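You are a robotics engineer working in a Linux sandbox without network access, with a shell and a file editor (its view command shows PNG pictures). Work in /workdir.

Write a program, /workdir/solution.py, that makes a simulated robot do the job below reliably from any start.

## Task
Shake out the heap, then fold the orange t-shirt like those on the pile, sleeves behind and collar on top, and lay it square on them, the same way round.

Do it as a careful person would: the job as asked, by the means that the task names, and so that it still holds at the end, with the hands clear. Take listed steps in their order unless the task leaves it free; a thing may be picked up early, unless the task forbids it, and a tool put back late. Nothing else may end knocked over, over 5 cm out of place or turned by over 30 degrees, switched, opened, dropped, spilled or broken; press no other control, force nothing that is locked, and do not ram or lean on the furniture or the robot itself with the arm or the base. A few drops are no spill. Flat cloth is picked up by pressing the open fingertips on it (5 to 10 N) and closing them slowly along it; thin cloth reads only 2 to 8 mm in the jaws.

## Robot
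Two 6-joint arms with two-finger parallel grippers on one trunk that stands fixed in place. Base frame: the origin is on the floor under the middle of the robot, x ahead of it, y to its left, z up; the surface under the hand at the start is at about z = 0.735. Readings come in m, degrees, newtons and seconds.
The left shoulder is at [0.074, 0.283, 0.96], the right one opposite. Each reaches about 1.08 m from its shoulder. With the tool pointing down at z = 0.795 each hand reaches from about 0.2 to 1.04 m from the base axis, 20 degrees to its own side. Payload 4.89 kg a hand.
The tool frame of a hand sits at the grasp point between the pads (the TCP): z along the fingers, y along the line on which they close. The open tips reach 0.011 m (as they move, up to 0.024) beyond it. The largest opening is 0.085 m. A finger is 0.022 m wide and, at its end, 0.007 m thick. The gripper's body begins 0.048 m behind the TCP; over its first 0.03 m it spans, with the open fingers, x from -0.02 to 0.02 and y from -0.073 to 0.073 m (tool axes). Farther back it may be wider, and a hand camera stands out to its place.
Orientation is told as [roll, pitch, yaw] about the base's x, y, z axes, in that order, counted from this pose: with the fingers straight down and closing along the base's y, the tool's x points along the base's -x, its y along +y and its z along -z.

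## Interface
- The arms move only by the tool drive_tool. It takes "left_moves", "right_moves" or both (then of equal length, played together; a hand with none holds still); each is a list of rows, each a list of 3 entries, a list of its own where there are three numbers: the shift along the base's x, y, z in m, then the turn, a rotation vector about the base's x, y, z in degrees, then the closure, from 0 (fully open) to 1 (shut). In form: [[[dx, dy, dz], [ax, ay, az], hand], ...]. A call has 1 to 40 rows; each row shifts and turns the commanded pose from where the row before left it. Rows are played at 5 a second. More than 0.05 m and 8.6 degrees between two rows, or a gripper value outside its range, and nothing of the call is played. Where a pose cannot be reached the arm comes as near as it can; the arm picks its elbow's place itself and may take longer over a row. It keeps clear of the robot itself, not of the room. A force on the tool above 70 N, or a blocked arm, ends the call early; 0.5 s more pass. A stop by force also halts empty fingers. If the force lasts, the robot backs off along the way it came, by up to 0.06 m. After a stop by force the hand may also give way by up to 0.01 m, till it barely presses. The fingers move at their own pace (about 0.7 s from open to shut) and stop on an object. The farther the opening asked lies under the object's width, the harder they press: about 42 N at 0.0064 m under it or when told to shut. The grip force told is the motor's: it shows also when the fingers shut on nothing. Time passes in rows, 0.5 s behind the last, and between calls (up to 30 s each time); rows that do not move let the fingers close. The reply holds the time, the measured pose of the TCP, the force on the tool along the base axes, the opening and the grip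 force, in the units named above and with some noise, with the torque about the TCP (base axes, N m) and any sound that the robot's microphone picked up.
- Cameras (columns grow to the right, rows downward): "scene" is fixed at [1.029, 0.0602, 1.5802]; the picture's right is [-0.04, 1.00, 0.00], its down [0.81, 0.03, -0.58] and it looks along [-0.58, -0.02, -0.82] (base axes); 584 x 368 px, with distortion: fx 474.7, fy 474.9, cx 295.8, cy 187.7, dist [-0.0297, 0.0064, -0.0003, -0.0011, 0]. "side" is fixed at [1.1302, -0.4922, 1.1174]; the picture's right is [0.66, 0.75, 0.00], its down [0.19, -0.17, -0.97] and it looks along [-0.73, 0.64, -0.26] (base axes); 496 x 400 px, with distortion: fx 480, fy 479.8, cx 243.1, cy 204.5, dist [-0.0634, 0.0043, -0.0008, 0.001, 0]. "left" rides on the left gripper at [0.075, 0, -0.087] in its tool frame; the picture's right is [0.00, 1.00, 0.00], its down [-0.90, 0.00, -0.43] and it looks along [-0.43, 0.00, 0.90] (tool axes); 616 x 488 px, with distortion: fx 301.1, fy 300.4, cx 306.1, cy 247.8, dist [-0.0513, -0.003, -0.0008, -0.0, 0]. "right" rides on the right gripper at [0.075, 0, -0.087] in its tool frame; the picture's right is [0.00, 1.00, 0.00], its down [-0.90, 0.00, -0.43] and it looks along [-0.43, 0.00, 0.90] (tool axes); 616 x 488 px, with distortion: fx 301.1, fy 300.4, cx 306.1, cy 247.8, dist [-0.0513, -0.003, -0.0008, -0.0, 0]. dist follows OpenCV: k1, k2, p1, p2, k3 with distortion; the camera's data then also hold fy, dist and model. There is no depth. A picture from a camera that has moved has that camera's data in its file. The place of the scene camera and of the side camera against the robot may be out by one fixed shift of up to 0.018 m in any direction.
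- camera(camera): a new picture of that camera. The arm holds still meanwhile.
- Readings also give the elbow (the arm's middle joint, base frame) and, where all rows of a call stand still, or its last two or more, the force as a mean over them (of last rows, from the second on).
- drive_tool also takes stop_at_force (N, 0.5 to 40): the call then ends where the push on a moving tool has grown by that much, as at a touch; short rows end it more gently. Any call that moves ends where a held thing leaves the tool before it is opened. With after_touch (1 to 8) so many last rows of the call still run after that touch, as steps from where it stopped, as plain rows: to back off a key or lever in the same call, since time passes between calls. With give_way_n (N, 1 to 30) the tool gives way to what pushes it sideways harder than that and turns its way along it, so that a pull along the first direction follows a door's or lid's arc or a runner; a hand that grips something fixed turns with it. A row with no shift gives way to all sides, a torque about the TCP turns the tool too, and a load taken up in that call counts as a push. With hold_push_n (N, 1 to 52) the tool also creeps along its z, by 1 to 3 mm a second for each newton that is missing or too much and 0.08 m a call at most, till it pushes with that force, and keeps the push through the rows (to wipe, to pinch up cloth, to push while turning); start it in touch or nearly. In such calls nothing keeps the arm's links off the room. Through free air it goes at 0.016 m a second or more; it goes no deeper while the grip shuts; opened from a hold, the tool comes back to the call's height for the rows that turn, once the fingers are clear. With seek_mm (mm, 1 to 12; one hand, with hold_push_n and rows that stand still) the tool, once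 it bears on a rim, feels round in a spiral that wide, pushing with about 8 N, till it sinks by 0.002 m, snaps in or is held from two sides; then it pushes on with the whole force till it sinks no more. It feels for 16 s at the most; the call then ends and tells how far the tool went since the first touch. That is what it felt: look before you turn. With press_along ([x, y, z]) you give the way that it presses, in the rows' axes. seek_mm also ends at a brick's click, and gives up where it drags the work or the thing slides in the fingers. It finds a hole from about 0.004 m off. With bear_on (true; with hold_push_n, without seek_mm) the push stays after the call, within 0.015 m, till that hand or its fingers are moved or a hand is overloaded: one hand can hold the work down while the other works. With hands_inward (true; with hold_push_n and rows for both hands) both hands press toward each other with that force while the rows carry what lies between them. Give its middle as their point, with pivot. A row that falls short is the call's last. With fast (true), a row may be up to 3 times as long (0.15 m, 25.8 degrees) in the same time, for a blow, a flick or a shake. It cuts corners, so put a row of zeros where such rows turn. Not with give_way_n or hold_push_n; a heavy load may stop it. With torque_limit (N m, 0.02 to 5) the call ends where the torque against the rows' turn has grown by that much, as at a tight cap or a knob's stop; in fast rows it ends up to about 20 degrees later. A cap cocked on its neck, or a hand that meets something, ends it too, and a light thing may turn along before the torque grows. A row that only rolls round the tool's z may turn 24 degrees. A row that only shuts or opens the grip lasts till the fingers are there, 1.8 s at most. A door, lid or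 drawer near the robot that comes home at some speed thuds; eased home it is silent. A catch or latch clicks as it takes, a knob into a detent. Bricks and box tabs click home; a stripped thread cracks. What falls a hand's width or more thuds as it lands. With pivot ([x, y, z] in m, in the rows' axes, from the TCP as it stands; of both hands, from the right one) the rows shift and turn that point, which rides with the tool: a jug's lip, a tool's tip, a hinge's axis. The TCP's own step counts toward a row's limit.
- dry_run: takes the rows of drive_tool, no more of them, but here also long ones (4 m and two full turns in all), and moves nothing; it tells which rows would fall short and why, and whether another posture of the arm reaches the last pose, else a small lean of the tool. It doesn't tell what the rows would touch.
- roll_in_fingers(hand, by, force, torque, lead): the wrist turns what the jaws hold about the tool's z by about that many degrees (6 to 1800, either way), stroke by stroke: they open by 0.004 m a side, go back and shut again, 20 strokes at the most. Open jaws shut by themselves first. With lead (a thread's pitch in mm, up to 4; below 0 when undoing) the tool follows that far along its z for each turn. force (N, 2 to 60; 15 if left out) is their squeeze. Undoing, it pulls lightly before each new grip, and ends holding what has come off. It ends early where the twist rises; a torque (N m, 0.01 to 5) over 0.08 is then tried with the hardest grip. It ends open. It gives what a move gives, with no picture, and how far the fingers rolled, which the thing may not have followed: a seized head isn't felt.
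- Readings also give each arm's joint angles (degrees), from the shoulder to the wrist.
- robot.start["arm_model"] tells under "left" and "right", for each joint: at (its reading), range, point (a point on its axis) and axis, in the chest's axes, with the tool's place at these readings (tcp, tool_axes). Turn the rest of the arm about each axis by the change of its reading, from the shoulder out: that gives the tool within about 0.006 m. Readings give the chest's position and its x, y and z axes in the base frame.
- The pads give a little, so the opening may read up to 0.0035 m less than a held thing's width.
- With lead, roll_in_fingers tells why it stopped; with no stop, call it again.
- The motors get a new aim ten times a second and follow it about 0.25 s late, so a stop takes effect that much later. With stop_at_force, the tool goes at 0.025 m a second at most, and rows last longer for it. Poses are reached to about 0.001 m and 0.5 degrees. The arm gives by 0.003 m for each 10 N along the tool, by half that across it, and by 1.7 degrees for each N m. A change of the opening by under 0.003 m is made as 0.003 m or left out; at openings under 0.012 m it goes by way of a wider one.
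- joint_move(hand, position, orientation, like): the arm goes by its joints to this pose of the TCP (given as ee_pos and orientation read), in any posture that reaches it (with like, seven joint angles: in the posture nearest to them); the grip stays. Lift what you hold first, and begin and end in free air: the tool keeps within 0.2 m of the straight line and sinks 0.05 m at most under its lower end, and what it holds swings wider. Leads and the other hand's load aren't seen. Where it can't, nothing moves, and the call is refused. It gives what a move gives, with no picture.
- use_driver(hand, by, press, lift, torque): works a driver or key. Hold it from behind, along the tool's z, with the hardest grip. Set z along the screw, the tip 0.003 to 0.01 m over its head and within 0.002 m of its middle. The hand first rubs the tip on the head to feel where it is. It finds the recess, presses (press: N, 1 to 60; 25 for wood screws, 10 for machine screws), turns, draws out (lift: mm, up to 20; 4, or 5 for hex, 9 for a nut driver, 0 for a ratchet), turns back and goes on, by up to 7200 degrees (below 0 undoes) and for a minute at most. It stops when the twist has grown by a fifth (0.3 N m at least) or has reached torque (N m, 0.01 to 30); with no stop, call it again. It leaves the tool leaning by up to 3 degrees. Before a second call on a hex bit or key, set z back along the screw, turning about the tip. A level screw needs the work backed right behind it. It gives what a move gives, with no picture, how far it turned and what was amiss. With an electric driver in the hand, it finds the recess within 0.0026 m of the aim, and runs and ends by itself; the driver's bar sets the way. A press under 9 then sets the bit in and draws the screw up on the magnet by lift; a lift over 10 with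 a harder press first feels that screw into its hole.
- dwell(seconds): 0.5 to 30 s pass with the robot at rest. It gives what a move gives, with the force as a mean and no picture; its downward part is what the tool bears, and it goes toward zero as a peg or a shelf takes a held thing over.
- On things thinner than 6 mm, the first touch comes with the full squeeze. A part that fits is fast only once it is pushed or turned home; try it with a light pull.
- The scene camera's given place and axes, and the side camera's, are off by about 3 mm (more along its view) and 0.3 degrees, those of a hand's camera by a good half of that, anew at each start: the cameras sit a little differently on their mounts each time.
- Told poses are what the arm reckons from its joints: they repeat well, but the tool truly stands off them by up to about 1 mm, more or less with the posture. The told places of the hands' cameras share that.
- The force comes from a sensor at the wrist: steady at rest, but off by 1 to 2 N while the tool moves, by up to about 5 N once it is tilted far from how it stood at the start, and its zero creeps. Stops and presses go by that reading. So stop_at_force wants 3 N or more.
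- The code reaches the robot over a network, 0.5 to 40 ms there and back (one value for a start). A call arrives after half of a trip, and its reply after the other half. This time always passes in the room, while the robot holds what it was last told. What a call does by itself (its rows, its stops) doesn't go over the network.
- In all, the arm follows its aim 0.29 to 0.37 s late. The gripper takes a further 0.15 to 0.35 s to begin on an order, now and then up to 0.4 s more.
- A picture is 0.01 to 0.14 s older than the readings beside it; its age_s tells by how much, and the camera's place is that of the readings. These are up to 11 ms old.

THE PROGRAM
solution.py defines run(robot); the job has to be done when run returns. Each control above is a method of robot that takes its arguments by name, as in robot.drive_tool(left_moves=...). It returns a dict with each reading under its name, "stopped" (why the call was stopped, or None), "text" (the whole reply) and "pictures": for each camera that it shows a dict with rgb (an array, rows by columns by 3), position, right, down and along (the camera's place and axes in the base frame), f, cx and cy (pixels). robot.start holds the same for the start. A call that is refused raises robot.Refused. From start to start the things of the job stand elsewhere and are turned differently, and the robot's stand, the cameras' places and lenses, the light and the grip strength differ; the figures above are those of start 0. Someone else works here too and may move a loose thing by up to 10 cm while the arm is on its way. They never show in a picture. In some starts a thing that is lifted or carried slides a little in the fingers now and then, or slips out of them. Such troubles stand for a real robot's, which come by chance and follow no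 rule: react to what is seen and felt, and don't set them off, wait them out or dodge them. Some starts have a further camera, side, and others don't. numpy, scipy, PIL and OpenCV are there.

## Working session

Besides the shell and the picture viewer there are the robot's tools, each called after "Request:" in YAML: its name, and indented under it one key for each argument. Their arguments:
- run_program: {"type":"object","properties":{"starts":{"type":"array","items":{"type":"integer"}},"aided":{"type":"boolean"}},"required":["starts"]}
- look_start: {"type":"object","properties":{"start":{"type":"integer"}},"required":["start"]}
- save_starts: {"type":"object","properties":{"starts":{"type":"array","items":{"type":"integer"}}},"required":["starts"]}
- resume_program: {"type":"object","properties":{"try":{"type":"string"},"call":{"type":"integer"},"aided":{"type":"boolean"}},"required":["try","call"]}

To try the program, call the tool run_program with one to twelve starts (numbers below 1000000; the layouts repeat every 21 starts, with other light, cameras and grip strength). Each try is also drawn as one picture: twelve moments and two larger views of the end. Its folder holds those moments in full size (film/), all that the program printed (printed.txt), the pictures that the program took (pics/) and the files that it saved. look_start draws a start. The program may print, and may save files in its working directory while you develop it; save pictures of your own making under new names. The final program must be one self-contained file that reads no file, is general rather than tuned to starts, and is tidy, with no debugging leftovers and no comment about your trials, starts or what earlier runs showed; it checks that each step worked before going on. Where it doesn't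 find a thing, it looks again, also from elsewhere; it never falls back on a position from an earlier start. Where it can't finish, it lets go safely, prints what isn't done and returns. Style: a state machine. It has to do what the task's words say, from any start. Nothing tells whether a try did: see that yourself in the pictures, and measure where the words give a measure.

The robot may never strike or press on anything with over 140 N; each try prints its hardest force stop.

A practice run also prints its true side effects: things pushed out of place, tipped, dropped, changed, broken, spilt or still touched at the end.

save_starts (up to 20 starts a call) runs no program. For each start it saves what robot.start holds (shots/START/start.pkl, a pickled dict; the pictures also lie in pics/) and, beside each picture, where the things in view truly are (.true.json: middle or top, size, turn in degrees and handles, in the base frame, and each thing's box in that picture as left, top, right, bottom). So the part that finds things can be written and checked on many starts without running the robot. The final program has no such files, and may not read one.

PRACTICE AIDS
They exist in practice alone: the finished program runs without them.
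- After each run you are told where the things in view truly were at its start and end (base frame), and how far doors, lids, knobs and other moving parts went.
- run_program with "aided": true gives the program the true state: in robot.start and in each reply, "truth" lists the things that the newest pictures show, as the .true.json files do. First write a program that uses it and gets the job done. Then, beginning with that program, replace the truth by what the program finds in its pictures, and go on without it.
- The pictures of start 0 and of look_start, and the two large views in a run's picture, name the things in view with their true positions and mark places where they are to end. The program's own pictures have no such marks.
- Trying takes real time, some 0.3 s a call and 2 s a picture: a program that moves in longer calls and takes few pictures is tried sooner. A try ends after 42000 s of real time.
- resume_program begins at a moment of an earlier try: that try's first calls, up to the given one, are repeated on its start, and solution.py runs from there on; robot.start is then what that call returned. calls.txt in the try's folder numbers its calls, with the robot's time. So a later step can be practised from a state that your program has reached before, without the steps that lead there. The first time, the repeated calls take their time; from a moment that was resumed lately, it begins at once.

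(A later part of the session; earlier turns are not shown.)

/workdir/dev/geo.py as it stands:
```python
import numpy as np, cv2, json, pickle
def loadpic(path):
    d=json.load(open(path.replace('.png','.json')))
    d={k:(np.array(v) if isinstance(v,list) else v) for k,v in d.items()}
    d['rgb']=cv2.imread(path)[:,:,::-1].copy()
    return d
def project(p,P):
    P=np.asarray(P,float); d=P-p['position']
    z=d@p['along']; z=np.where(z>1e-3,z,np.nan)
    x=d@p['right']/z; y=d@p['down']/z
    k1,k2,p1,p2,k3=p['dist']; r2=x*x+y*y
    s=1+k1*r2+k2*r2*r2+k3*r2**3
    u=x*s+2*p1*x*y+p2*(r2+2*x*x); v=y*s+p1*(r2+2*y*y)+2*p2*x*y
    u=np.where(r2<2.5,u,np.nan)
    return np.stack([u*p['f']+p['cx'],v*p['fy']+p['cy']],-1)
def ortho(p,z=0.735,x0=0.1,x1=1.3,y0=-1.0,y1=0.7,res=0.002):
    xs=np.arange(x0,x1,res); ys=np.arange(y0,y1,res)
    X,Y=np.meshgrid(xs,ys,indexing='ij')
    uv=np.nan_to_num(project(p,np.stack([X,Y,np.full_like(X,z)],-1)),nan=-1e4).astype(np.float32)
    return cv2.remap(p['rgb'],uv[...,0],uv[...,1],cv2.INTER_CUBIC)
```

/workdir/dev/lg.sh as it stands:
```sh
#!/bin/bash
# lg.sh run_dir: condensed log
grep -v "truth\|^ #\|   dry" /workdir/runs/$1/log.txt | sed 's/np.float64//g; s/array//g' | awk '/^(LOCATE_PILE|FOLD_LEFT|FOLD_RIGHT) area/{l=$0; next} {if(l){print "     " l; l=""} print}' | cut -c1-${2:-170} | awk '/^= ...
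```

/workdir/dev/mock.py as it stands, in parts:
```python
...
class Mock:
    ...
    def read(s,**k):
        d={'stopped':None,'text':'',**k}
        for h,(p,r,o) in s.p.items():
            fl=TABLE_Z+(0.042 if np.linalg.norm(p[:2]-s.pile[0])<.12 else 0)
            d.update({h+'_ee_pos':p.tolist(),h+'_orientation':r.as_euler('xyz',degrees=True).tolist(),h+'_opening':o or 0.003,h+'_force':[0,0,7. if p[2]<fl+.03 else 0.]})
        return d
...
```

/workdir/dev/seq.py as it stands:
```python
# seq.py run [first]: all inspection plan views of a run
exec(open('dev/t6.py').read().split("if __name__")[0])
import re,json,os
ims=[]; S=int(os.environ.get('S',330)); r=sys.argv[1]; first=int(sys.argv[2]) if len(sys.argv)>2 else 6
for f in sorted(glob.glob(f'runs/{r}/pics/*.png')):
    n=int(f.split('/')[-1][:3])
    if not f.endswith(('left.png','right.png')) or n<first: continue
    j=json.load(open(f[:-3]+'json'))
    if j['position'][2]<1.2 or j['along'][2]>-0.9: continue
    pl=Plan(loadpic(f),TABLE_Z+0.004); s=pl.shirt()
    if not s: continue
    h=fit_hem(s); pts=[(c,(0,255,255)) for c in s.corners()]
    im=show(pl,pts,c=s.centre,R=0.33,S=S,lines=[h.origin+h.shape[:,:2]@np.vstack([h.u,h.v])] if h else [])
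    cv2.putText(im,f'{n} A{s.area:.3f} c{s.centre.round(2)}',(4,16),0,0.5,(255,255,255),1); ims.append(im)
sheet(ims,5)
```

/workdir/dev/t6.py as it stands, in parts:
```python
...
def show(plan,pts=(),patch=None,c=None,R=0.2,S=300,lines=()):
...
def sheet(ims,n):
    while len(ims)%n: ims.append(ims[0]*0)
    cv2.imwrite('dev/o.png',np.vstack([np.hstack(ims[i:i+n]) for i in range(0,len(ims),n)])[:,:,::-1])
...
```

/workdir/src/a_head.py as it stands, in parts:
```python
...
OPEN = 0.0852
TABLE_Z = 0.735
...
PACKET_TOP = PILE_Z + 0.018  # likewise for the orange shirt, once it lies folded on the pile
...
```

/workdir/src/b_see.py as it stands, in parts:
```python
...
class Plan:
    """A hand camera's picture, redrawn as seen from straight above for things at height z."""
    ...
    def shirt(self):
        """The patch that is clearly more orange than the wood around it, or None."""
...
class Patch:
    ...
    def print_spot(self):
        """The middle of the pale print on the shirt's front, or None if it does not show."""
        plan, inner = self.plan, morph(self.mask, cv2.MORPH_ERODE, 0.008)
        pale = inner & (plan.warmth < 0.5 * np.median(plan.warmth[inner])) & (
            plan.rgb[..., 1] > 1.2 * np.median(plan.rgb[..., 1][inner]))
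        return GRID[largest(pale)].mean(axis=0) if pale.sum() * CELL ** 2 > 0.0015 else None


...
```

View /workdir/dev/o.png

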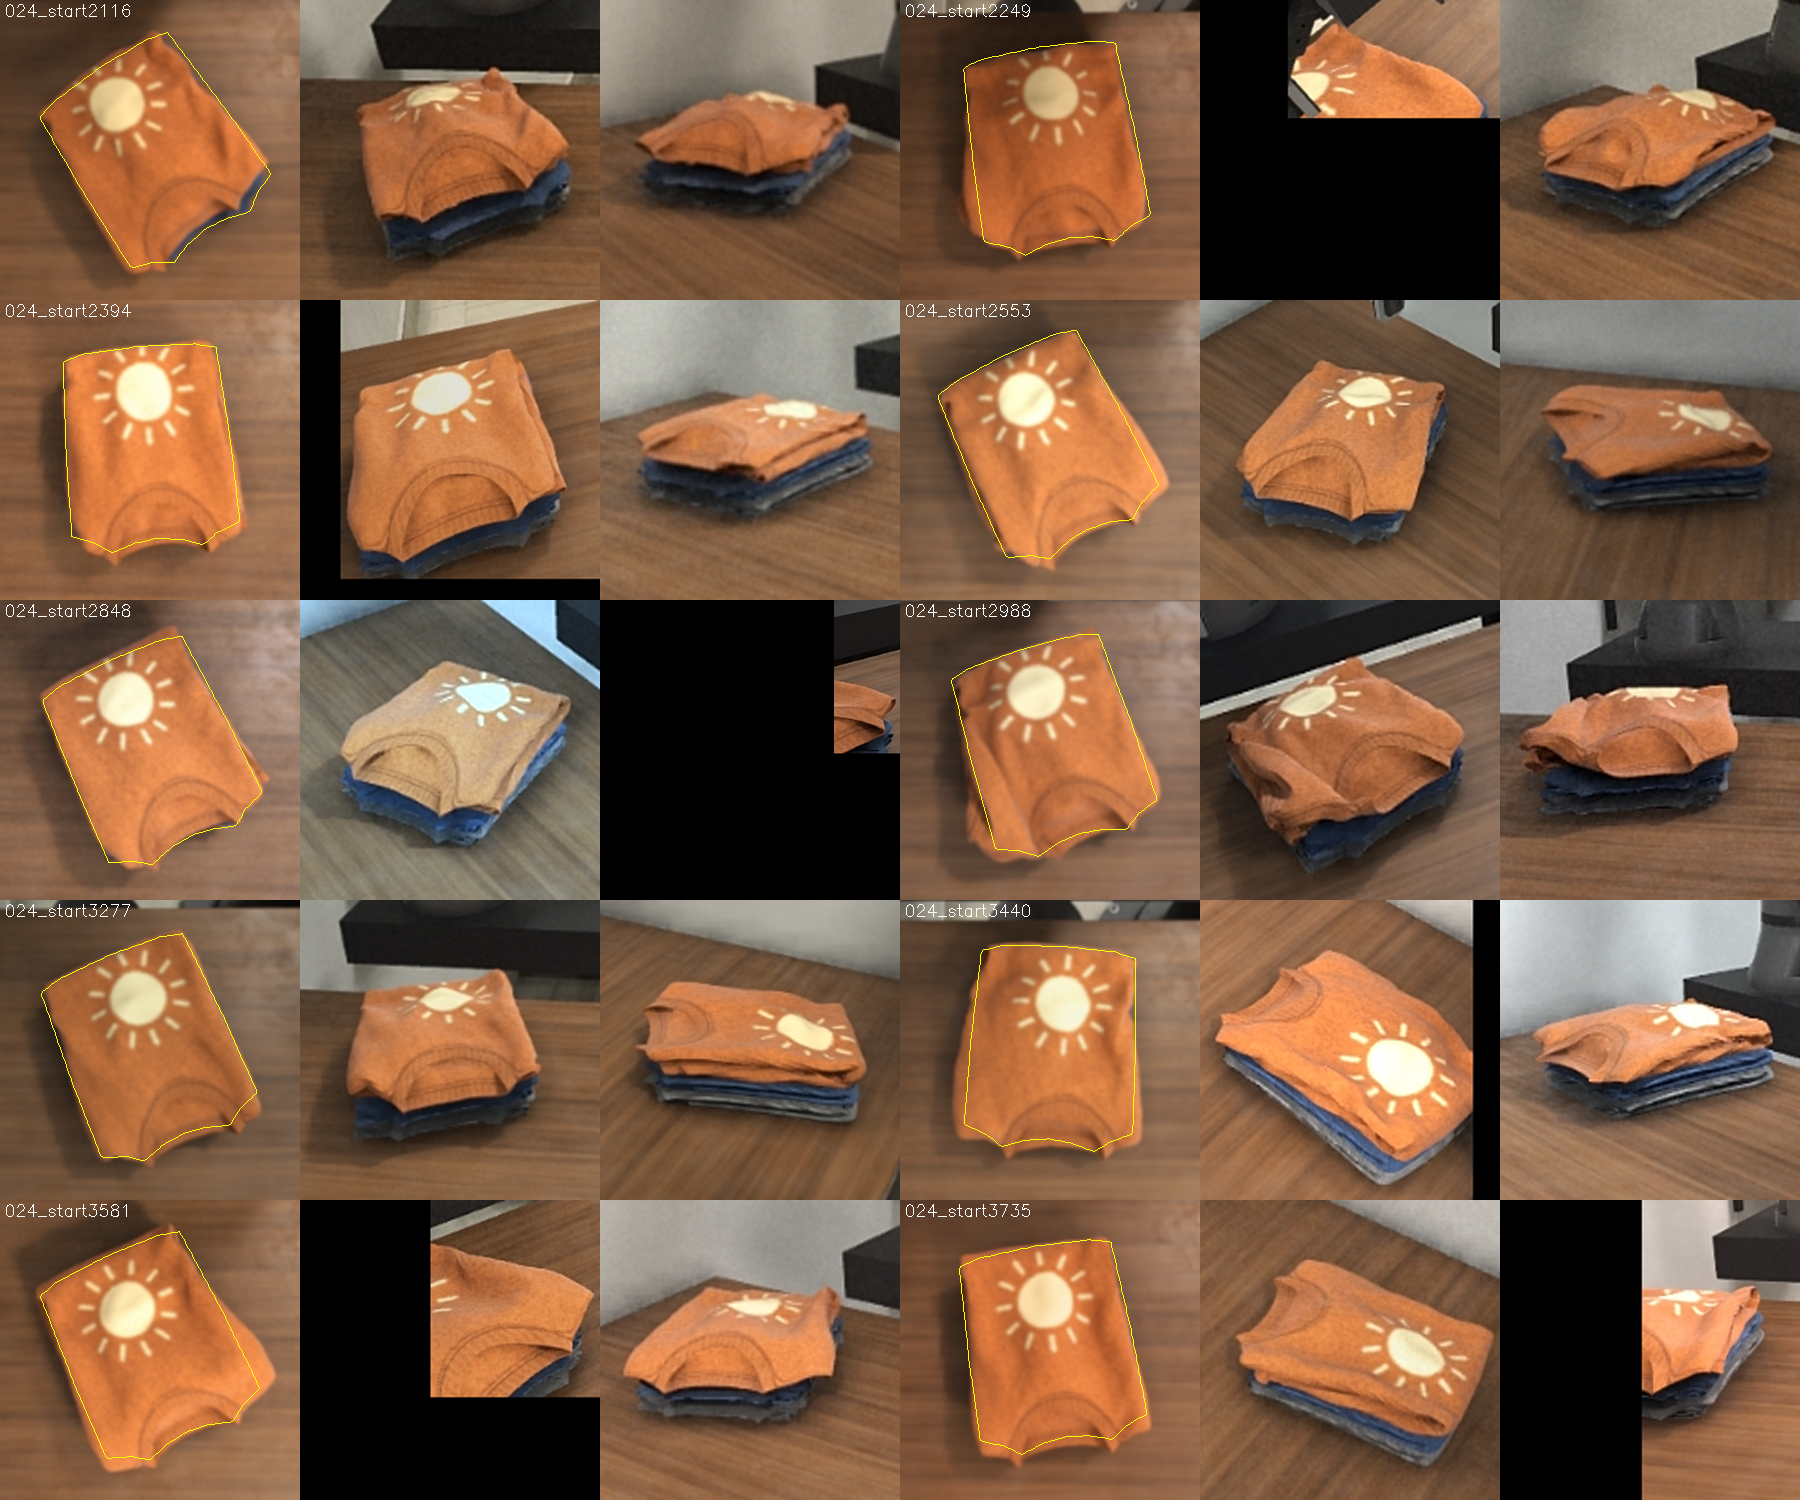

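```bash
cd /workdir && cat > dev/t40.py <<'EOF'
exec(open('dev/t6.py').read().split("if __name__")[0])
ims=[]
for f in ('123_right','127_right'):
    pl=Plan(loadpic(f'runs/024_start2698/pics/{f}.png'),PACKET_TOP); s=pl.shirt()
    ims.append(show(pl,patch=s,R=0.16,S=500)); print(s.print_spot())
    c=s.centre; o=((pl.orange-np.median(pl.orange[s.mask]))*200+200).clip(0,255); pl.rgb=np.dstack([o]*3); ims.append(show(pl,c=c,R=0.16,S=500))
sheet(ims,4)
EOF
python3 dev/t40.py
```

```text
None
None
```

View /workdir/dev/o.png

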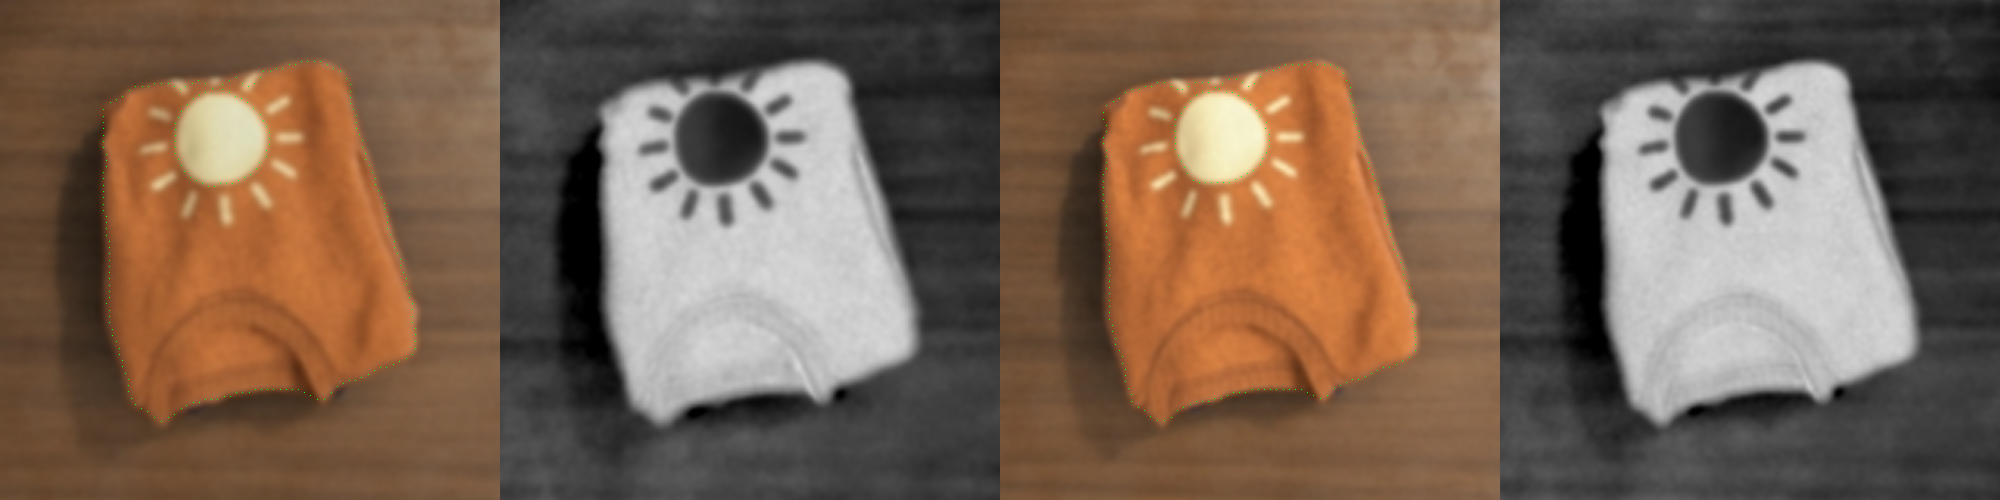

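```bash
cd /workdir && dev/lg.sh 024_start3134 150 | sed -n 8,32p; grep -n "holds no cloth" runs/024_start3134/log.txt | head -3; n=$(grep -n "holds no cloth" runs/024_start3134/log.txt | sed -n 2p | cut -d: -f1); sed -n "$((n-6)),$((n+3))p" runs/024_start3134/log.txt | cut -c1-220; S=330 python3 dev/seq.py 024_start3134 120
```

```text
INSPECT      FOLD_RIGHT area 0.1416 error 0.0037 [0.78  0.003] 0.9564 print [0.61  0.007] [-0.438  0.001 -0.24   0.205]
FOLD_RIGHT option (35, 'right') 0
INSPECT      FOLD_LEFT area 0.1038 error 0.0045 [ 0.778 -0.028] 2.3486 print [ 0.611 -0.036] [-0.439  0.    -0.086  0.226]
FOLD_LEFT option (35, 'left') 0
INSPECT      LOCATE_PILE area 0.0677 error 0.0048 [ 0.776 -0.024] 1.0497 print [ 0.613 -0.025] [-0.438  0.    -0.083  0.085]
LOCATE_PILE pile [ 0.441 -0.458] -26.2571 0.001
STACK option ((0.0), (12, 12)) 0
follow [(([ 0.053, -0.022]), (0.1), (0.0045)), (([ 0.003, -0.002]), (-0.1), (0.0054))]
!! the arms cannot make the move
RECOVER !! a move ended early (stopped in row 8 (left hand): the force on the tool passed its limit at 75 N (the readings are from after the stop) (hand on th
RECOVER INSPECT CHECK at [ 0.494 -0.48 ] -26.1196
packet [-0.032  0.151 -0.022  0.188] [0.183 0.211] fill 0.578 misfit 0.094 out 0.0488 None <<run_path>.Patch object at 0x7f0e6a0ff2b0>
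TAKE_BACK INSPECT      FOLD_RIGHT area 0.0452 error 0.0132 [ 0.487 -0.141] -85.5375 print None [-0.228 -0.007 -0.098  0.212]
SHAKE_OUT option (0, 0) 0
!! the left hand holds no cloth
RECOVER INSPECT      FOLD_RIGHT area 0.046 error 0.0136 [ 0.479 -0.151] -84.0794 print None [-0.228 -0.009 -0.092  0.209]
SHAKE_OUT option (0, 0) 0
!! the left hand holds no cloth
RECOVER INSPECT      FOLD_RIGHT area 0.0446 error 0.0136 [ 0.467 -0.159] -84.9559 print None [-0.228 -0.007 -0.094  0.207]
SHAKE_OUT option (0, 0) 0
!! the left hand holds no cloth
RECOVER INSPECT      FOLD_RIGHT area 0.0465 error 0.0299 [0.412 0.049] 109.231 print [ 0.441 -0.122] [-0.222  0.003 -0.203  0.104]
SHAKE_OUT option (0, 0) 0
!! the left hand holds no cloth
RECOVER INSPECT      FOLD_RIGHT area 0.047 error 0.0294 [0.399 0.04 ] 109.9349 print [ 0.429 -0.13 ] [-0.224  0.001 -0.201  0.107]
140:!! the left hand holds no cloth
162:!! the left hand holds no cloth
184:!! the left hand holds no cloth
 #146 t=173.1 r30 l[0.682 0.008 0.791][  3  -7 -89] Fz0.4 o42.5 g0 r[ 0.399 -0.129  0.762][ -1   2 -52] Fz10.0 o42.8 g2 
 #147 t=173.9 r27 l[0.682 0.008 0.788][  3  -7 -89] Fz0.5 o42.5 g0 r[ 0.399 -0.129  0.762][ -1   2 -52] Fz7.2 o42.5 g1 
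 #148 t=174.8 r33 l[0.682 0.008 0.786][  3  -7 -89] Fz1.0 o42.5 g0 r[ 0.4   -0.129  0.762][ -1   2 -52] Fz7.2 o42.5 g1 
 #149 t=175.6 r27 l[0.682 0.008 0.784][  3  -7 -89] Fz0.9 o42.5 g0 r[ 0.4   -0.129  0.762][ -1   2 -52] Fz7.2 o42.5 g1 
 #150 t=176.4 r32 l[0.682 0.007 0.783][  3  -7 -89] Fz0.8 o42.5 g0 r[ 0.399 -0.129  0.762][ -1   2 -52] Fz7.2 o42.5 g1 
 #151 t=178.1 r52 l[0.681 0.008 0.784][  3  -7 -89] Fz0.8 o0.0 g18 r[ 0.4   -0.129  0.764][ -1   1 -52] Fz7.2 o3.1 g23 
!! the left hand holds no cloth
== RECOVER
 #154 t=179.0 r21 l[0.682 0.007 0.807][  3  -7 -89] Fz0.3 o0.0 g19 r[ 0.399 -0.129  0.772][ -1   1 -52] Fz0.1 o3.1 g23 
 #157 t=180.9 r41 l[0.682 0.007 0.857][  3  -7 -89] Fz0.5 o23.9 g0 r[ 0.398 -0.13   0.823][ -1   1 -52] Fz-0.6 o23.9 g0 
```

View /workdir/dev/o.png

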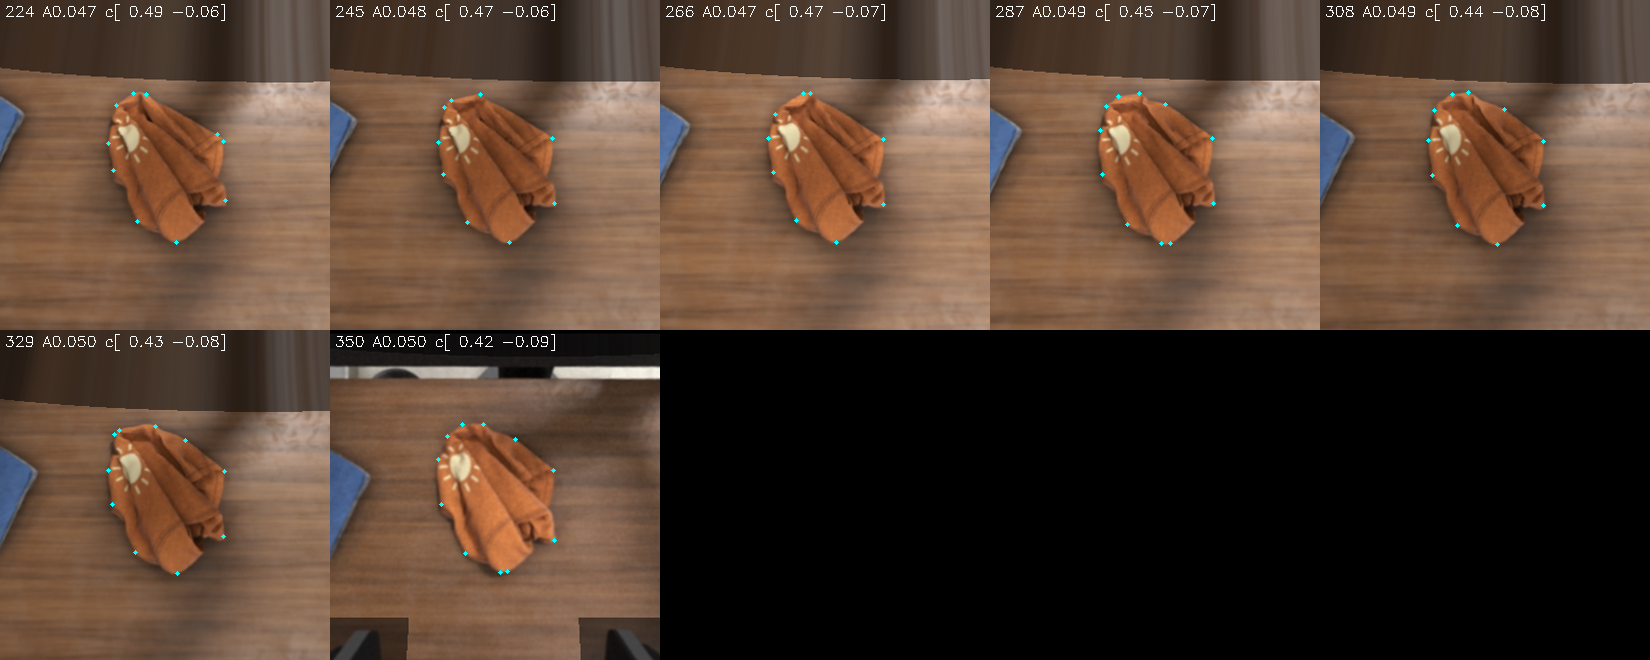

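```bash
cd /workdir && sed -n 148,158p runs/024_start3134/log.txt | cut -c1-330; grep -n "" runs/024_start3134/calls.txt | sed -n 196,216p | cut -c1-420
```

```text
FOLD_LEFT area 0.046 error 0.0123 [ 0.634 -0.008] 14.8999 print None [-0.27   0.039 -0.097  0.125]
FOLD_RIGHT area 0.046 error 0.0136 [ 0.479 -0.151] -84.0794 print None [-0.228 -0.009 -0.092  0.209]
== SHAKE_OUT
option (0, 0) 0
 #142 t=170.7 r7 l[0.682 0.008 0.863][  3  -7 -89] Fz0.8 o42.5 g0 r[ 0.398 -0.13   0.828][ -1   2 -52] Fz0.3 o41.5 g0 
   truth {'top_z': 0.797, 'own_corners': [[0.59, 0.066, 0.748], [0.476, 0.054, 0.748], [0.484, -0.044, 0.737], [0.618, 0.039, 0.736]], 'lies_open': 0.32, 'neck': [0.59, -0.062, 0.743]}
   truth {'top_z': 0.797, 'own_corners': [[0.59, 0.066, 0.748], [0.476, 0.054, 0.748], [0.484, -0.044, 0.737], [0.618, 0.039, 0.736]], 'lies_open': 0.32, 'neck': [0.59, -0.062, 0.743]}
 #145 t=172.3 r36 l[0.682 0.007 0.792][  3  -7 -89] Fz0.2 o42.5 g0 r[ 0.4   -0.129  0.761][ -1   1 -52] Fz11.5 o43.7 g2 
 #146 t=173.1 r30 l[0.682 0.008 0.791][  3  -7 -89] Fz0.4 o42.5 g0 r[ 0.399 -0.129  0.762][ -1   2 -52] Fz10.0 o42.8 g2 
 #147 t=173.9 r27 l[0.682 0.008 0.788][  3  -7 -89] Fz0.5 o42.5 g0 r[ 0.399 -0.129  0.762][ -1   2 -52] Fz7.2 o42.5 g1 
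 #148 t=174.8 r33 l[0.682 0.008 0.786][  3  -7 -89] Fz1.0 o42.5 g0 r[ 0.4   -0.129  0.762][ -1   2 -52] Fz7.2 o42.5 g1 
196:196 212.7 s camera
197:197 214.7 s drive_tool
198:198 214.8 s dry_run
199:199 217.6 s drive_tool
200:200 217.7 s camera
201:201 218.0 s dry_run
202:202 222.1 s drive_tool
203:203 222.1 s camera
204:204 222.2 s camera
205:205 223.8 s drive_tool
206:206 224.6 s drive_tool
207:207 225.4 s drive_tool
208:208 226.2 s drive_tool
209:209 227.1 s drive_tool
210:210 227.9 s drive_tool
211:211 229.5 s drive_tool
212:212 229.6 s camera
213:213 229.6 s camera
214:214 230.4 s drive_tool
215:215 230.5 s camera
216:216 230.5 s camera
```

```bash
cd /workdir && grep -n "" runs/024_start2698/log.txt | sed -n 137,160p | cut -c1-200; cat > dev/t41.py <<'EOF'
exec(open('dev/t6.py').read().split("if __name__")[0])
ims=[]
P=lambda f,o=OPEN: Plan(loadpic(f'runs/024_start2698/pics/{f}.png'),TABLE_Z+0.004,o)
s=P('166_left').shirt(); ims.append(show(s.plan,patch=s,R=0.33,S=500))
for f in ('170_left','171_right'):
    pl=P(f,0.03); ims.append(show(pl,patch=s,R=0.33,S=500))
sheet(ims,3)
EOF
python3 dev/t41.py; cp dev/o.png dev/o1.png;  S=330 python3 dev/seq.py 024_start2698 140
```

```text
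137:== INSPECT
138: #143 t=182.9 r11 l[0.604 0.    1.248][0 0 0] Fz-0.2 o84.8 g0 r[ 0.519 -0.38   1.079][0 0 0] Fz-0.6 o85.2 g0 
139:   truth {'top_z': 0.784, 'own_corners': [[0.517, 0.048, 0.737], [0.755, 0.198, 0.738], [0.591, -0.005, 0.736], [0.731, -0.172, 0.763]], 'lies_open': 0.47, 'neck': [0.763, -0.188, 0.736]}
140:LOCATE_PILE area 0.0706 error 0.015 [0.711 0.199] 87.9462 print None [-0.436  0.004 -0.11   0.185]
141:FOLD_LEFT area 0.0706 error 0.0166 [0.712 0.197] 87.9381 print None [-0.434  0.006 -0.108  0.186]
142:FOLD_RIGHT area 0.0706 error 0.0193 [ 0.91  -0.212] -52.6743 print None [-0.442 -0.063 -0.164  0.136]
143:== SPREAD
144:option False 0
145: #146 t=187.7 r6 l[0.526 0.039 0.829][  0   0 -51] Fz0.3 o30.4 g0 r[ 0.714 -0.201  0.829][  0   0 129] Fz0.4 o30.0 g0 
146:   truth {'top_z': 0.784, 'own_corners': [[0.517, 0.048, 0.737], [0.755, 0.198, 0.738], [0.591, -0.005, 0.736], [0.731, -0.172, 0.763]], 'lies_open': 0.47, 'neck': [0.763, -0.188, 0.736]}
147:   truth {'top_z': 0.784, 'own_corners': [[0.517, 0.048, 0.737], [0.755, 0.198, 0.738], [0.591, -0.005, 0.736], [0.731, -0.172, 0.763]], 'lies_open': 0.47, 'neck': [0.763, -0.188, 0.736]}
148:!! the shirt has been moved
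149:== RECOVER
150:== INSPECT
151: #150 t=192.2 r6 l[ 0.621 -0.01   1.253][ 0 -3  0] Fz-0.4 o85.2 g0 r[ 0.519 -0.381  1.079][0 0 0] Fz-0.9 o85.2 g0 
152:   truth {'top_z': 0.784, 'own_corners': [[0.517, 0.048, 0.737], [0.755, 0.198, 0.738], [0.591, -0.005, 0.736], [0.731, -0.172, 0.763]], 'lies_open': 0.47, 'neck': [0.763, -0.188, 0.736]}
153:LOCATE_PILE area 0.0703 error 0.0149 [0.711 0.199] 87.9525 print None [-0.436  0.004 -0.109  0.185]
154:FOLD_LEFT area 0.0703 error 0.0166 [0.713 0.198] 87.6788 print None [-0.435  0.005 -0.109  0.186]
155:FOLD_RIGHT area 0.0703 error 0.0197 [ 0.91  -0.212] -52.6497 print None [-0.442 -0.064 -0.164  0.136]
156:== SPREAD
157:option False 0
158: #153 t=197.1 r6 l[0.526 0.038 0.831][  0   0 -51] Fz0.2 o30.0 g0 r[ 0.717 -0.205  0.829][  0   0 129] Fz-0.7 o29.6 g0 
159:   truth {'top_z': 0.784, 'own_corners': [[0.517, 0.048, 0.737], [0.755, 0.198, 0.738], [0.591, -0.005, 0.736], [0.731, -0.172, 0.763]], 'lies_open': 0.47, 'neck': [0.763, -0.188, 0.736]}
160:   truth {'top_z': 0.784, 'own_corners': [[0.517, 0.048, 0.737], [0.755, 0.198, 0.738], [0.591, -0.005, 0.736], [0.731, -0.172, 0.763]], 'lies_open': 0.47, 'neck': [0.763, -0.188, 0.736]}
```

View /workdir/dev/o1.png

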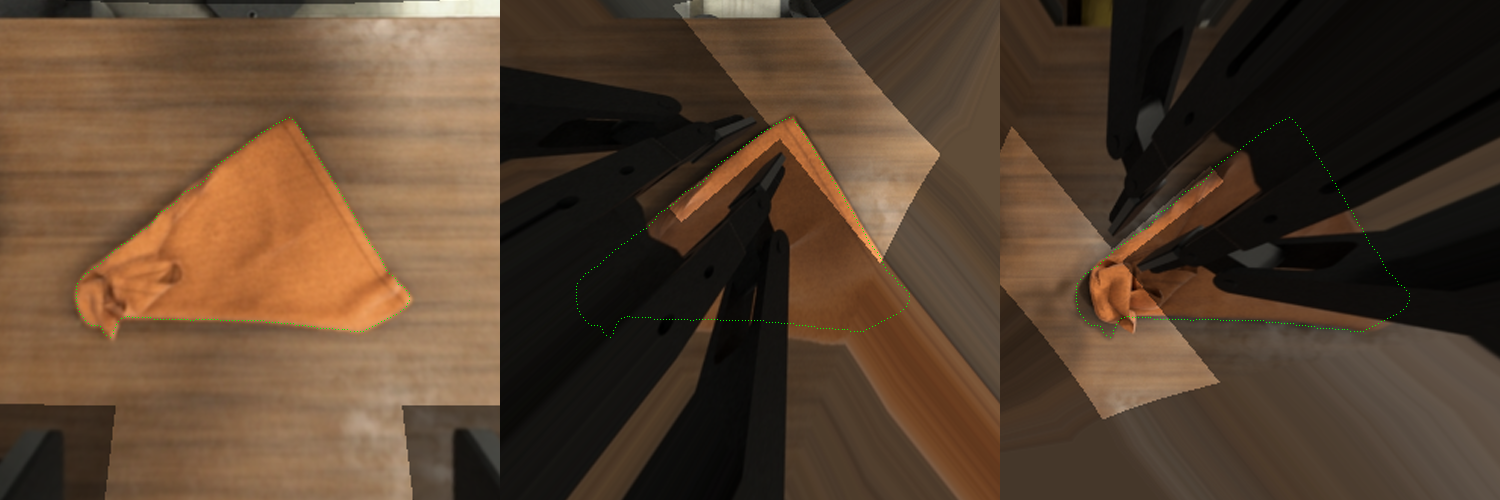

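View /workdir/dev/o.png

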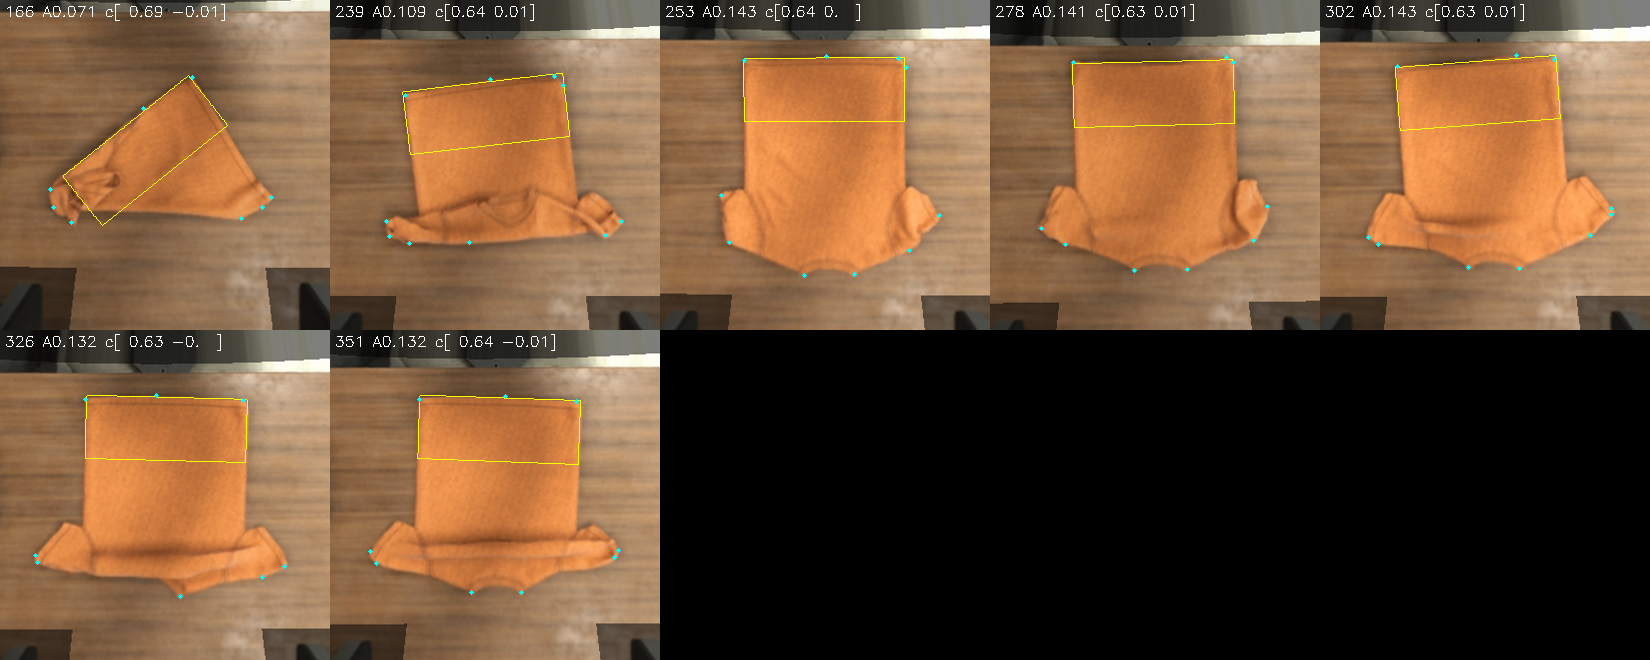

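```bash
cd /workdir && cat dev/x0.py dev/x1.py | head -70; for r in 024_start2249 024_start3440 024_start2116; do echo $r; grep -A8 "== STACK" runs/$r/log.txt | grep -v truth | cut -c1-170; grep -B30 "== STACK" runs/$r/log.txt | grep "^edges\|^pile\|^LOCATE"| cut -c1-150; grep ^edges runs/$r/log.txt; ls runs/$r/pics | grep "left.png\|right.png" | tr '\n' ' '; echo; done; for f in runs/02[234]*/log.txt; do grep -B1 -m1 "== SPREAD" $f | head -1 | cut -c1-140; done | awk '{print $3, $11}' | sort | tr '\n' ';'
```

```text
SNAP = False
def fake(origin,ang):
    f=Fit.__new__(Fit); f.origin=np.array(origin); f.u=direction(ang); f.v=left_of(f.u); return f
def truth(job,label,cams=('side',),o=None,u=X):
    for c in cams: L=job.robot.r.camera(camera=c)
    for t in L.get('truth') or []:
        if 'orange' in t['name']:
            c=np.array(t['own_corners']); note('  T',label,'top',t['top_z'],'hemgap %.3f cuffgap %.3f'%(np.linalg.norm(c[0]-c[1]),np.linalg.norm(c[2]-c[3])),c.ravel(),t['neck'],t.get('corners'))
def prep(job,pile,ang,wall):
    job.hem_x=0.34; job.lane_y=0.0; job.arms.wall_y=wall
    job.pile=fake(pile,ang)
    job.shirt=job.arms.view('left',0.739).shirt()
    job.fit=fit_whole(job.shirt,STRIP,job.shirt.print_spot())
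    job.first=State.STACK
    chk=job.check
    def check():
        chk(); truth(job,'end',('side','scene')); return State.END
    job.check=check
P=dict(half=0.05,tilts=(24,18),opening=0.06,press=9,ramp=3,fold=0.222,spread=0.004,untilt=1,shift=0.008)
def setup(job):
    prep(job,[0.44,-0.523],26.08,-0.86)
    self=job; arms=job.arms
    def doubled(spot, u, height, half_span, lean=0, tilts=(0, 0), step=0.048):
        poses = {}
        for hand, tilt in zip(HANDS, tilts):
            out = SIDE[hand] * left_of(u)
            turn = leaning(lean * u) * turned(heading(u) - SIDE[hand] * 90, -tilt * out)
            poses[hand] = self.arms.pose(hand, spot + half_span * out, height, turn, np.array(sorted(range(-30, 31, 2), key=abs))[:, None]*u)
        return Leg(poses, step=step)
    self.doubled=doubled
    def stack():
        fit=self.fit; half=P['half']; T=P['tilts']
        fold = fit.near(0, 0) - P['fold'] * fit.u
        edges = [self.shirt.rim(fold, SIDE[hand] * fit.v) for hand in HANDS]
        middle=np.mean(edges,axis=0); note('edges',edges)
        pinches=[]
        for hand,tilt in zip(HANDS,T):
            out=SIDE[hand]*fit.v; yaw=heading(fit.u) - SIDE[hand] * 90
            turn=turned(yaw,-tilt*out); up=turn.apply([0,0,1]); spot=middle+half*out
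            clearance = finger_reach(P['opening']) * up[2] + 0.011 * np.linalg.norm(up[:2]) - 0.0005
            pinches.append(Pinch(hand,spot,yaw,P['opening'],np.array([*(spot + 0.012 * up[:2]), TABLE_Z + 0.0005 + clearance]),turn))
        arms.go(*approach(pinches))
        rest = {hand: arms.reading[hand + "_force"][2] for hand in HANDS}
        arms.go(over(pinches, 0.012), replace(over(pinches, 0.0), rows=2))
        for _ in range(5):
            push = {hand: arms.reading[hand + "_force"][2] - rest[hand] for hand in HANDS}
            if all(abs(force-P['press'])<2.5 for force in push.values()): break
            arms.go(Leg({hand: arms.shifted([hand], [0, 0, (push[hand] - P['press']) / 3500])[hand] for hand in HANDS}))
        ops=np.linspace(P['opening'],0,P['ramp']+1)[1:]
        arms.holding=pinches
        arms.go(*(Leg(arms.shifted(HANDS,[0,0,finger_reach(o)-finger_reach(P['opening'])]),opening=o) for o in ops),Leg())
        half+=P['spread']; T=np.array(T)-P['untilt']
        arms.go(self.doubled(middle + 0.01 * fit.u, fit.u, 0.1, half,0,T),self.doubled(middle, fit.u, 0.29, half,0,T)); truth(job,'0.29',('side',))
        def lay(lean,margin=0):
            legs = [self.doubled(self.pile.at(along + P['shift'] - share * margin, 0), self.pile.u, PILE_Z - TABLE_Z + height,
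                             half - share * margin / 2, share * lean, T, 0.03) for along, height, share in LAY_PATH]
            legs[-2].opening, legs[-2].rows = 0.035, 2
            return legs
        lean=arms.choose(lambda l: lay(l,0.01),(0,-8,-16,-24,-32)); note('lean',lean)
        legs=lay(lean)
        arms.go(legs[0],Leg(rows=2)); truth(job,'before',('side',))
        arms.go(*legs[1:-2]); pass
        arms.holding=[]; arms.go(*legs[-2:])
        return State.CHECK
    job.stack=stack
    job.recover=lambda: State.END
    chk=job.check
    def check():
        chk()
024_start2249
== STACK
option (np.float64(-32.0), (12, 12)) 0
 #79 t=98.9 r8 l[0.572 0.032 0.826][  0 -12 -92] Fz1.2 o60.4 g0 r[ 0.565 -0.107  0.825][  0 -12  88] Fz0.3 o60.4 g0 
 #82 t=100.5 r28 l[0.571 0.018 0.758][  0 -12 -92] Fz2.6 o60.4 g0 r[ 0.566 -0.093  0.758][  0 -12  88] Fz3.7 o60.4 g1 
 #83 t=101.4 r36 l[0.571 0.018 0.757][  0 -12 -92] Fz5.2 o60.4 g0 r[ 0.566 -0.093  0.758][  0 -12  88] Fz6.2 o60.8 g1 
 #84 t=102.3 r36 l[0.572 0.018 0.757][  0 -12 -92] Fz7.8 o60.8 g1 r[ 0.566 -0.093  0.758][  0 -12  88] Fz6.0 o60.8 g1 
 #85 t=105.4 r161 l[0.572 0.018 0.763][  0 -12 -92] Fz7.6 o4.4 g35 r[ 0.566 -0.093  0.763][  0 -12  88] Fz4.3 o3.6 g35 
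LOCATE_PILE area 0.1057 error 0.0154 [ 0.778 -0.058] -7.3075 print [ 0.612 -0.042] [-0.445  0.003 -0.118  0.228]
LOCATE_PILE area 0.0695 error 0.0031 [ 0.783 -0.043] -1.929 print [ 0.617 -0.031] [-0.438  0.003 -0.085  0.088]
pile [ 0.36  -0.413] 9.2373 0.0013
edges 0.192 0.478 -0.7068 lane 0.34 0.0 pile [ 0.363 -0.413] 9.344
000_left.png 000_right.png 003_left.png 004_right.png 005_right.png 008_left.png 012_left.png 013_right.png 034_left.png 037_left.png 038_right.png 052_left.png 055_right.png 056_left.png 070_left.png 073_left.png 074_right.png 087_left.png 090_right.png 094_left.png 095_right.png 107_left.png 108_right.png 119_right.png 123_right.png 
024_start3440
== STACK
option (np.float64(-32.0), (12, 12)) 0
 #75 t=93.3 r7 l[0.551 0.033 0.825][  0 -12 -93] Fz-0.5 o60.0 g0 r[ 0.543 -0.103  0.824][  0 -12  87] Fz0.0 o60.5 g0 
 #78 t=94.8 r32 l[0.551 0.019 0.759][  0 -12 -93] Fz4.4 o60.5 g0 r[ 0.544 -0.089  0.758][  0 -12  87] Fz6.1 o60.7 g2 
 #79 t=97.9 r180 l[0.551 0.018 0.764][  0 -12 -93] Fz4.0 o7.2 g19 r[ 0.544 -0.088  0.763][  0 -12  87] Fz5.2 o3.6 g28 
 #80 t=100.0 r97 l[0.551 0.023 1.049][  0 -10 -93] Fz-1.6 o7.2 g19 r[ 0.543 -0.093  1.048][  0 -10  87] Fz-0.7 o3.6 g28 
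 #83 t=103.5 r160 l[ 0.48  -0.311  1.036][  0 -10 -93] Fz-1.1 o7.2 g19 r[ 0.472 -0.427  1.035][  0 -10  87] Fz-0.3 o3.6 g28 
LOCATE_PILE area 0.1019 error 0.0163 [ 0.768 -0.059] -14.8429 print [ 0.606 -0.034] [-0.451 -0.002 -0.157  0.217]
LOCATE_PILE area 0.0684 error 0.0039 [ 0.773 -0.043] -2.961 print [ 0.609 -0.027] [-0.436 -0.006 -0.087  0.087]
pile [ 0.348 -0.362] -3.2076 0.0011
edges 0.19 0.526 -0.6634 lane 0.34 0.005 pile [ 0.349 -0.363] -3.1759
000_left.png 000_right.png 003_left.png 004_right.png 005_right.png 008_left.png 012_left.png 013_right.png 034_left.png 037_left.png 038_right.png 050_left.png 053_right.png 054_left.png 065_left.png 068_left.png 069_right.png 082_left.png 085_right.png 089_left.png 090_right.png 100_left.png 101_right.png 112_right.png 116_right.png 
024_start2116
== STACK
option (np.float64(-27.468180776891476), (12, 12)) 0
 #76 t=97.4 r8 l[0.569 0.071 0.824][  0 -12 -88] Fz-1.2 o60.0 g0 r[ 0.573 -0.068  0.826][  0 -12  92] Fz0.7 o60.4 g0 
 #79 t=98.9 r37 l[0.569 0.057 0.758][  0 -12 -88] Fz4.4 o60.8 g1 r[ 0.573 -0.053  0.759][  0 -12  92] Fz5.1 o60.8 g1 
 #80 t=101.9 r177 l[0.57  0.057 0.763][  0 -12 -88] Fz2.1 o4.0 g25 r[ 0.573 -0.053  0.765][  0 -12  92] Fz6.3 o7.6 g20 
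 #81 t=103.9 r102 l[0.569 0.062 1.049][  0 -10 -88] Fz-0.7 o4.0 g24 r[ 0.573 -0.058  1.05 ][  0 -10  92] Fz0.1 o6.8 g18 
 #84 t=107.2 r168 l[ 0.458 -0.245  1.035][  0 -10 -57] Fz-1.1 o4.0 g24 r[ 0.525 -0.344  1.036][  0 -10 124] Fz0.8 o6.8 g18 
LOCATE_PILE area 0.1023 error 0.0234 [ 0.776 -0.015] -10.0155 print [ 0.612 -0.014] [-0.454  0.012 -0.156  0.217]
LOCATE_PILE area 0.0678 error 0.0054 [0.779 0.009] 1.8164 print [ 0.614 -0.001] [-0.442  0.006 -0.081  0.083]
pile [ 0.383 -0.368] 33.7489 0.0011
edges 0.188 0.53 -0.6598 lane 0.34 0.031 pile [ 0.384 -0.368] 33.6139
000_left.png 000_right.png 003_left.png 004_right.png 005_right.png 008_left.png 012_left.png 013_right.png 034_left.png 037_left.png 038_right.png 050_left.png 053_right.png 054_left.png 067_left.png 070_left.png 071_right.png 084_left.png 087_right.png 091_left.png 092_right.png 102_left.png 103_right.png 114_right.png 118_right.png 
0.0899 [-0.438;0.0902 None;0.0917 [-0.437;0.0921 None;0.0922 [-0.436;0.0927 [-0.438;0.0944 None;0.098 None;0.098 [-0.438;0.0985 [-0.437;0.0996 None;0.0997 [-0.438;0.1005 print;0.1009 [-0.438;0.1011 [-0.438;0.1013 [-0.438;0.1023 [-0.437;0.1024 [-0.437;0.103 [-0.437;0.1059 0.011];0.1062 0.029];0.1062 0.029];0.1066 [;0.1068 0.067];0.1071 [0.71;0.1072 0.031];0.1074 0.02;0.1074 [;0.1078 0.749;0.1108 [;
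```

```bash
cd /workdir && cat > dev/t42.py <<'EOF'
import re,glob,numpy as np
for st in ('SHAKE_OUT','SPREAD','FOLD_RIGHT','FOLD_LEFT','STACK'):
    R=[]
    for f in sorted(glob.glob('runs/02[234]*/log.txt')):
        log=open(f).read()
        if '== '+st not in log: continue
        seg=log.split('== '+st)[1].split('\n==')[0]; L=[l for l in seg.split('\n') if l.startswith(' #')]
        F=[np.array(re.findall(r'Fz(\S+)',l),float) for l in L]; O=[np.array(re.findall(r' o([\d.]+)',l),float) for l in L]
        k=[i for i,o in enumerate(O) if o.max()<15]
        if not k or len(F[0])<2: continue
        k=k[0]; R.append(np.r_[F[1]-F[0],F[k-1]-F[0],F[k]-F[0],O[k],k-2])
        if st=='STACK': print(f.split('/')[1][4:].ljust(10),R[-1].round(1))
    R=np.array(R); print(st,R.mean(0).round(1),R.std(0).round(1),R[:,6:8].min(0))
EOF
python3 dev/t42.py
```

```text
SHAKE_OUT [8.6 6.3 8.6 6.4 8.5 6.6 2.1 2.3 0. ] [1.  1.2 1.  1.2 1.2 1.3 0.2 0.2 0.2] [1.5 1.9]
SPREAD [4.2 5.3 5.5 6.1 6.1 6.7 2.  1.9 0.7] [1.4 1.4 0.8 1.  0.9 1.1 0.3 0.3 0.6] [1.6 1.5]
FOLD_RIGHT [3.8 4.6 5.9 6.3 5.9 6.4 3.6 4.2 1. ] [1.9 1.4 0.9 1.  1.  1.  0.9 1.4 0.6] [2.3 2. ]
FOLD_LEFT [3.  6.4 5.4 6.9 5.6 6.9 4.3 3.9 1.1] [2.1 1.7 1.1 1.1 1.2 1.1 0.9 0.9 0.9] [3.2 2.3]
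start1     [2.3 9.6 5.2 6.5 4.8 7.8 7.  8.2 2. ]
start10    [5.4 4.8 5.4 4.8 4.6 4.6 6.6 6.6 0. ]
start11    [4.9 4.5 4.9 4.5 5.1 4.4 7.1 7.1 0. ]
start17    [0.9 6.6 6.4 7.7 5.3 7.1 6.5 7.3 2. ]
start8     [5.1 3.7 5.6 4.6 5.4 4.2 6.4 6.4 1. ]
start13    [10.2  8.3 10.2  8.3  9.   7.8  6.1  7.5  0. ]
start14    [4.1 5.3 4.1 5.3 4.2 4.2 7.2 6.8 0. ]
start15    [3.8 4.4 6.8 5.8 6.6 4.2 6.7 6.7 1. ]
start16    [2.9 7.8 6.2 8.  4.9 6.9 6.8 7.2 1. ]
start18    [4.2 3.2 6.1 5.  6.2 4.4 6.  4.  1. ]
start19    [2.1 6.2 6.1 6.5 7.3 7.1 6.4 6.4 2. ]
start3     [5.6 9.6 5.6 9.6 5.3 9.5 6.8 9.6 0. ]
start4     [0.7 6.3 6.4 6.8 4.7 7.6 4.7 8.1 2. ]
start5004  [5.7 6.5 5.7 6.5 5.7 7.2 6.8 7.2 0. ]
start9     [3.6 6.7 4.2 6.9 4.4 5.9 7.1 7.6 1. ]
start2116  [5.6 4.4 5.6 4.4 3.3 5.6 4.  7.6 0. ]
start2249  [1.4 3.4 6.6 5.7 6.4 4.  4.4 3.6 2. ]
start2394  [5.8 7.3 5.8 7.3 7.2 7.1 6.7 6.7 0. ]
start2553  [6.6 6.5 6.6 6.5 4.9 7.6 6.3 6.9 0. ]
start2698  [7.4 3.3 7.3 6.1 6.6 5.8 6.4 4.4 1. ]
start2848  [7.8 5.8 7.8 5.8 6.4 6.8 6.9 6.4 0. ]
start2988  [4.4 2.2 5.3 4.3 4.9 3.5 7.3 5.3 1. ]
start3134  [ 9.   9.6  9.   9.6 11.2  6.2  8.1  6.8  0. ]
start3277  [4.8 7.  4.8 7.  5.9 7.1 6.5 6.8 0. ]
start3440  [4.9 6.1 4.9 6.1 4.5 5.2 7.2 3.6 0. ]
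start3581  [5.1 7.  5.1 7.  4.1 8.2 7.2 6.9 0. ]
start3735  [5.5 5.4 5.5 5.4 5.1 6.2 6.7 6.7 0. ]
STACK [4.8 6.  6.  6.4 5.7 6.2 6.5 6.6 0.6] [2.2 2.  1.3 1.4 1.6 1.5 0.9 1.4 0.8] [4.  3.6]
```

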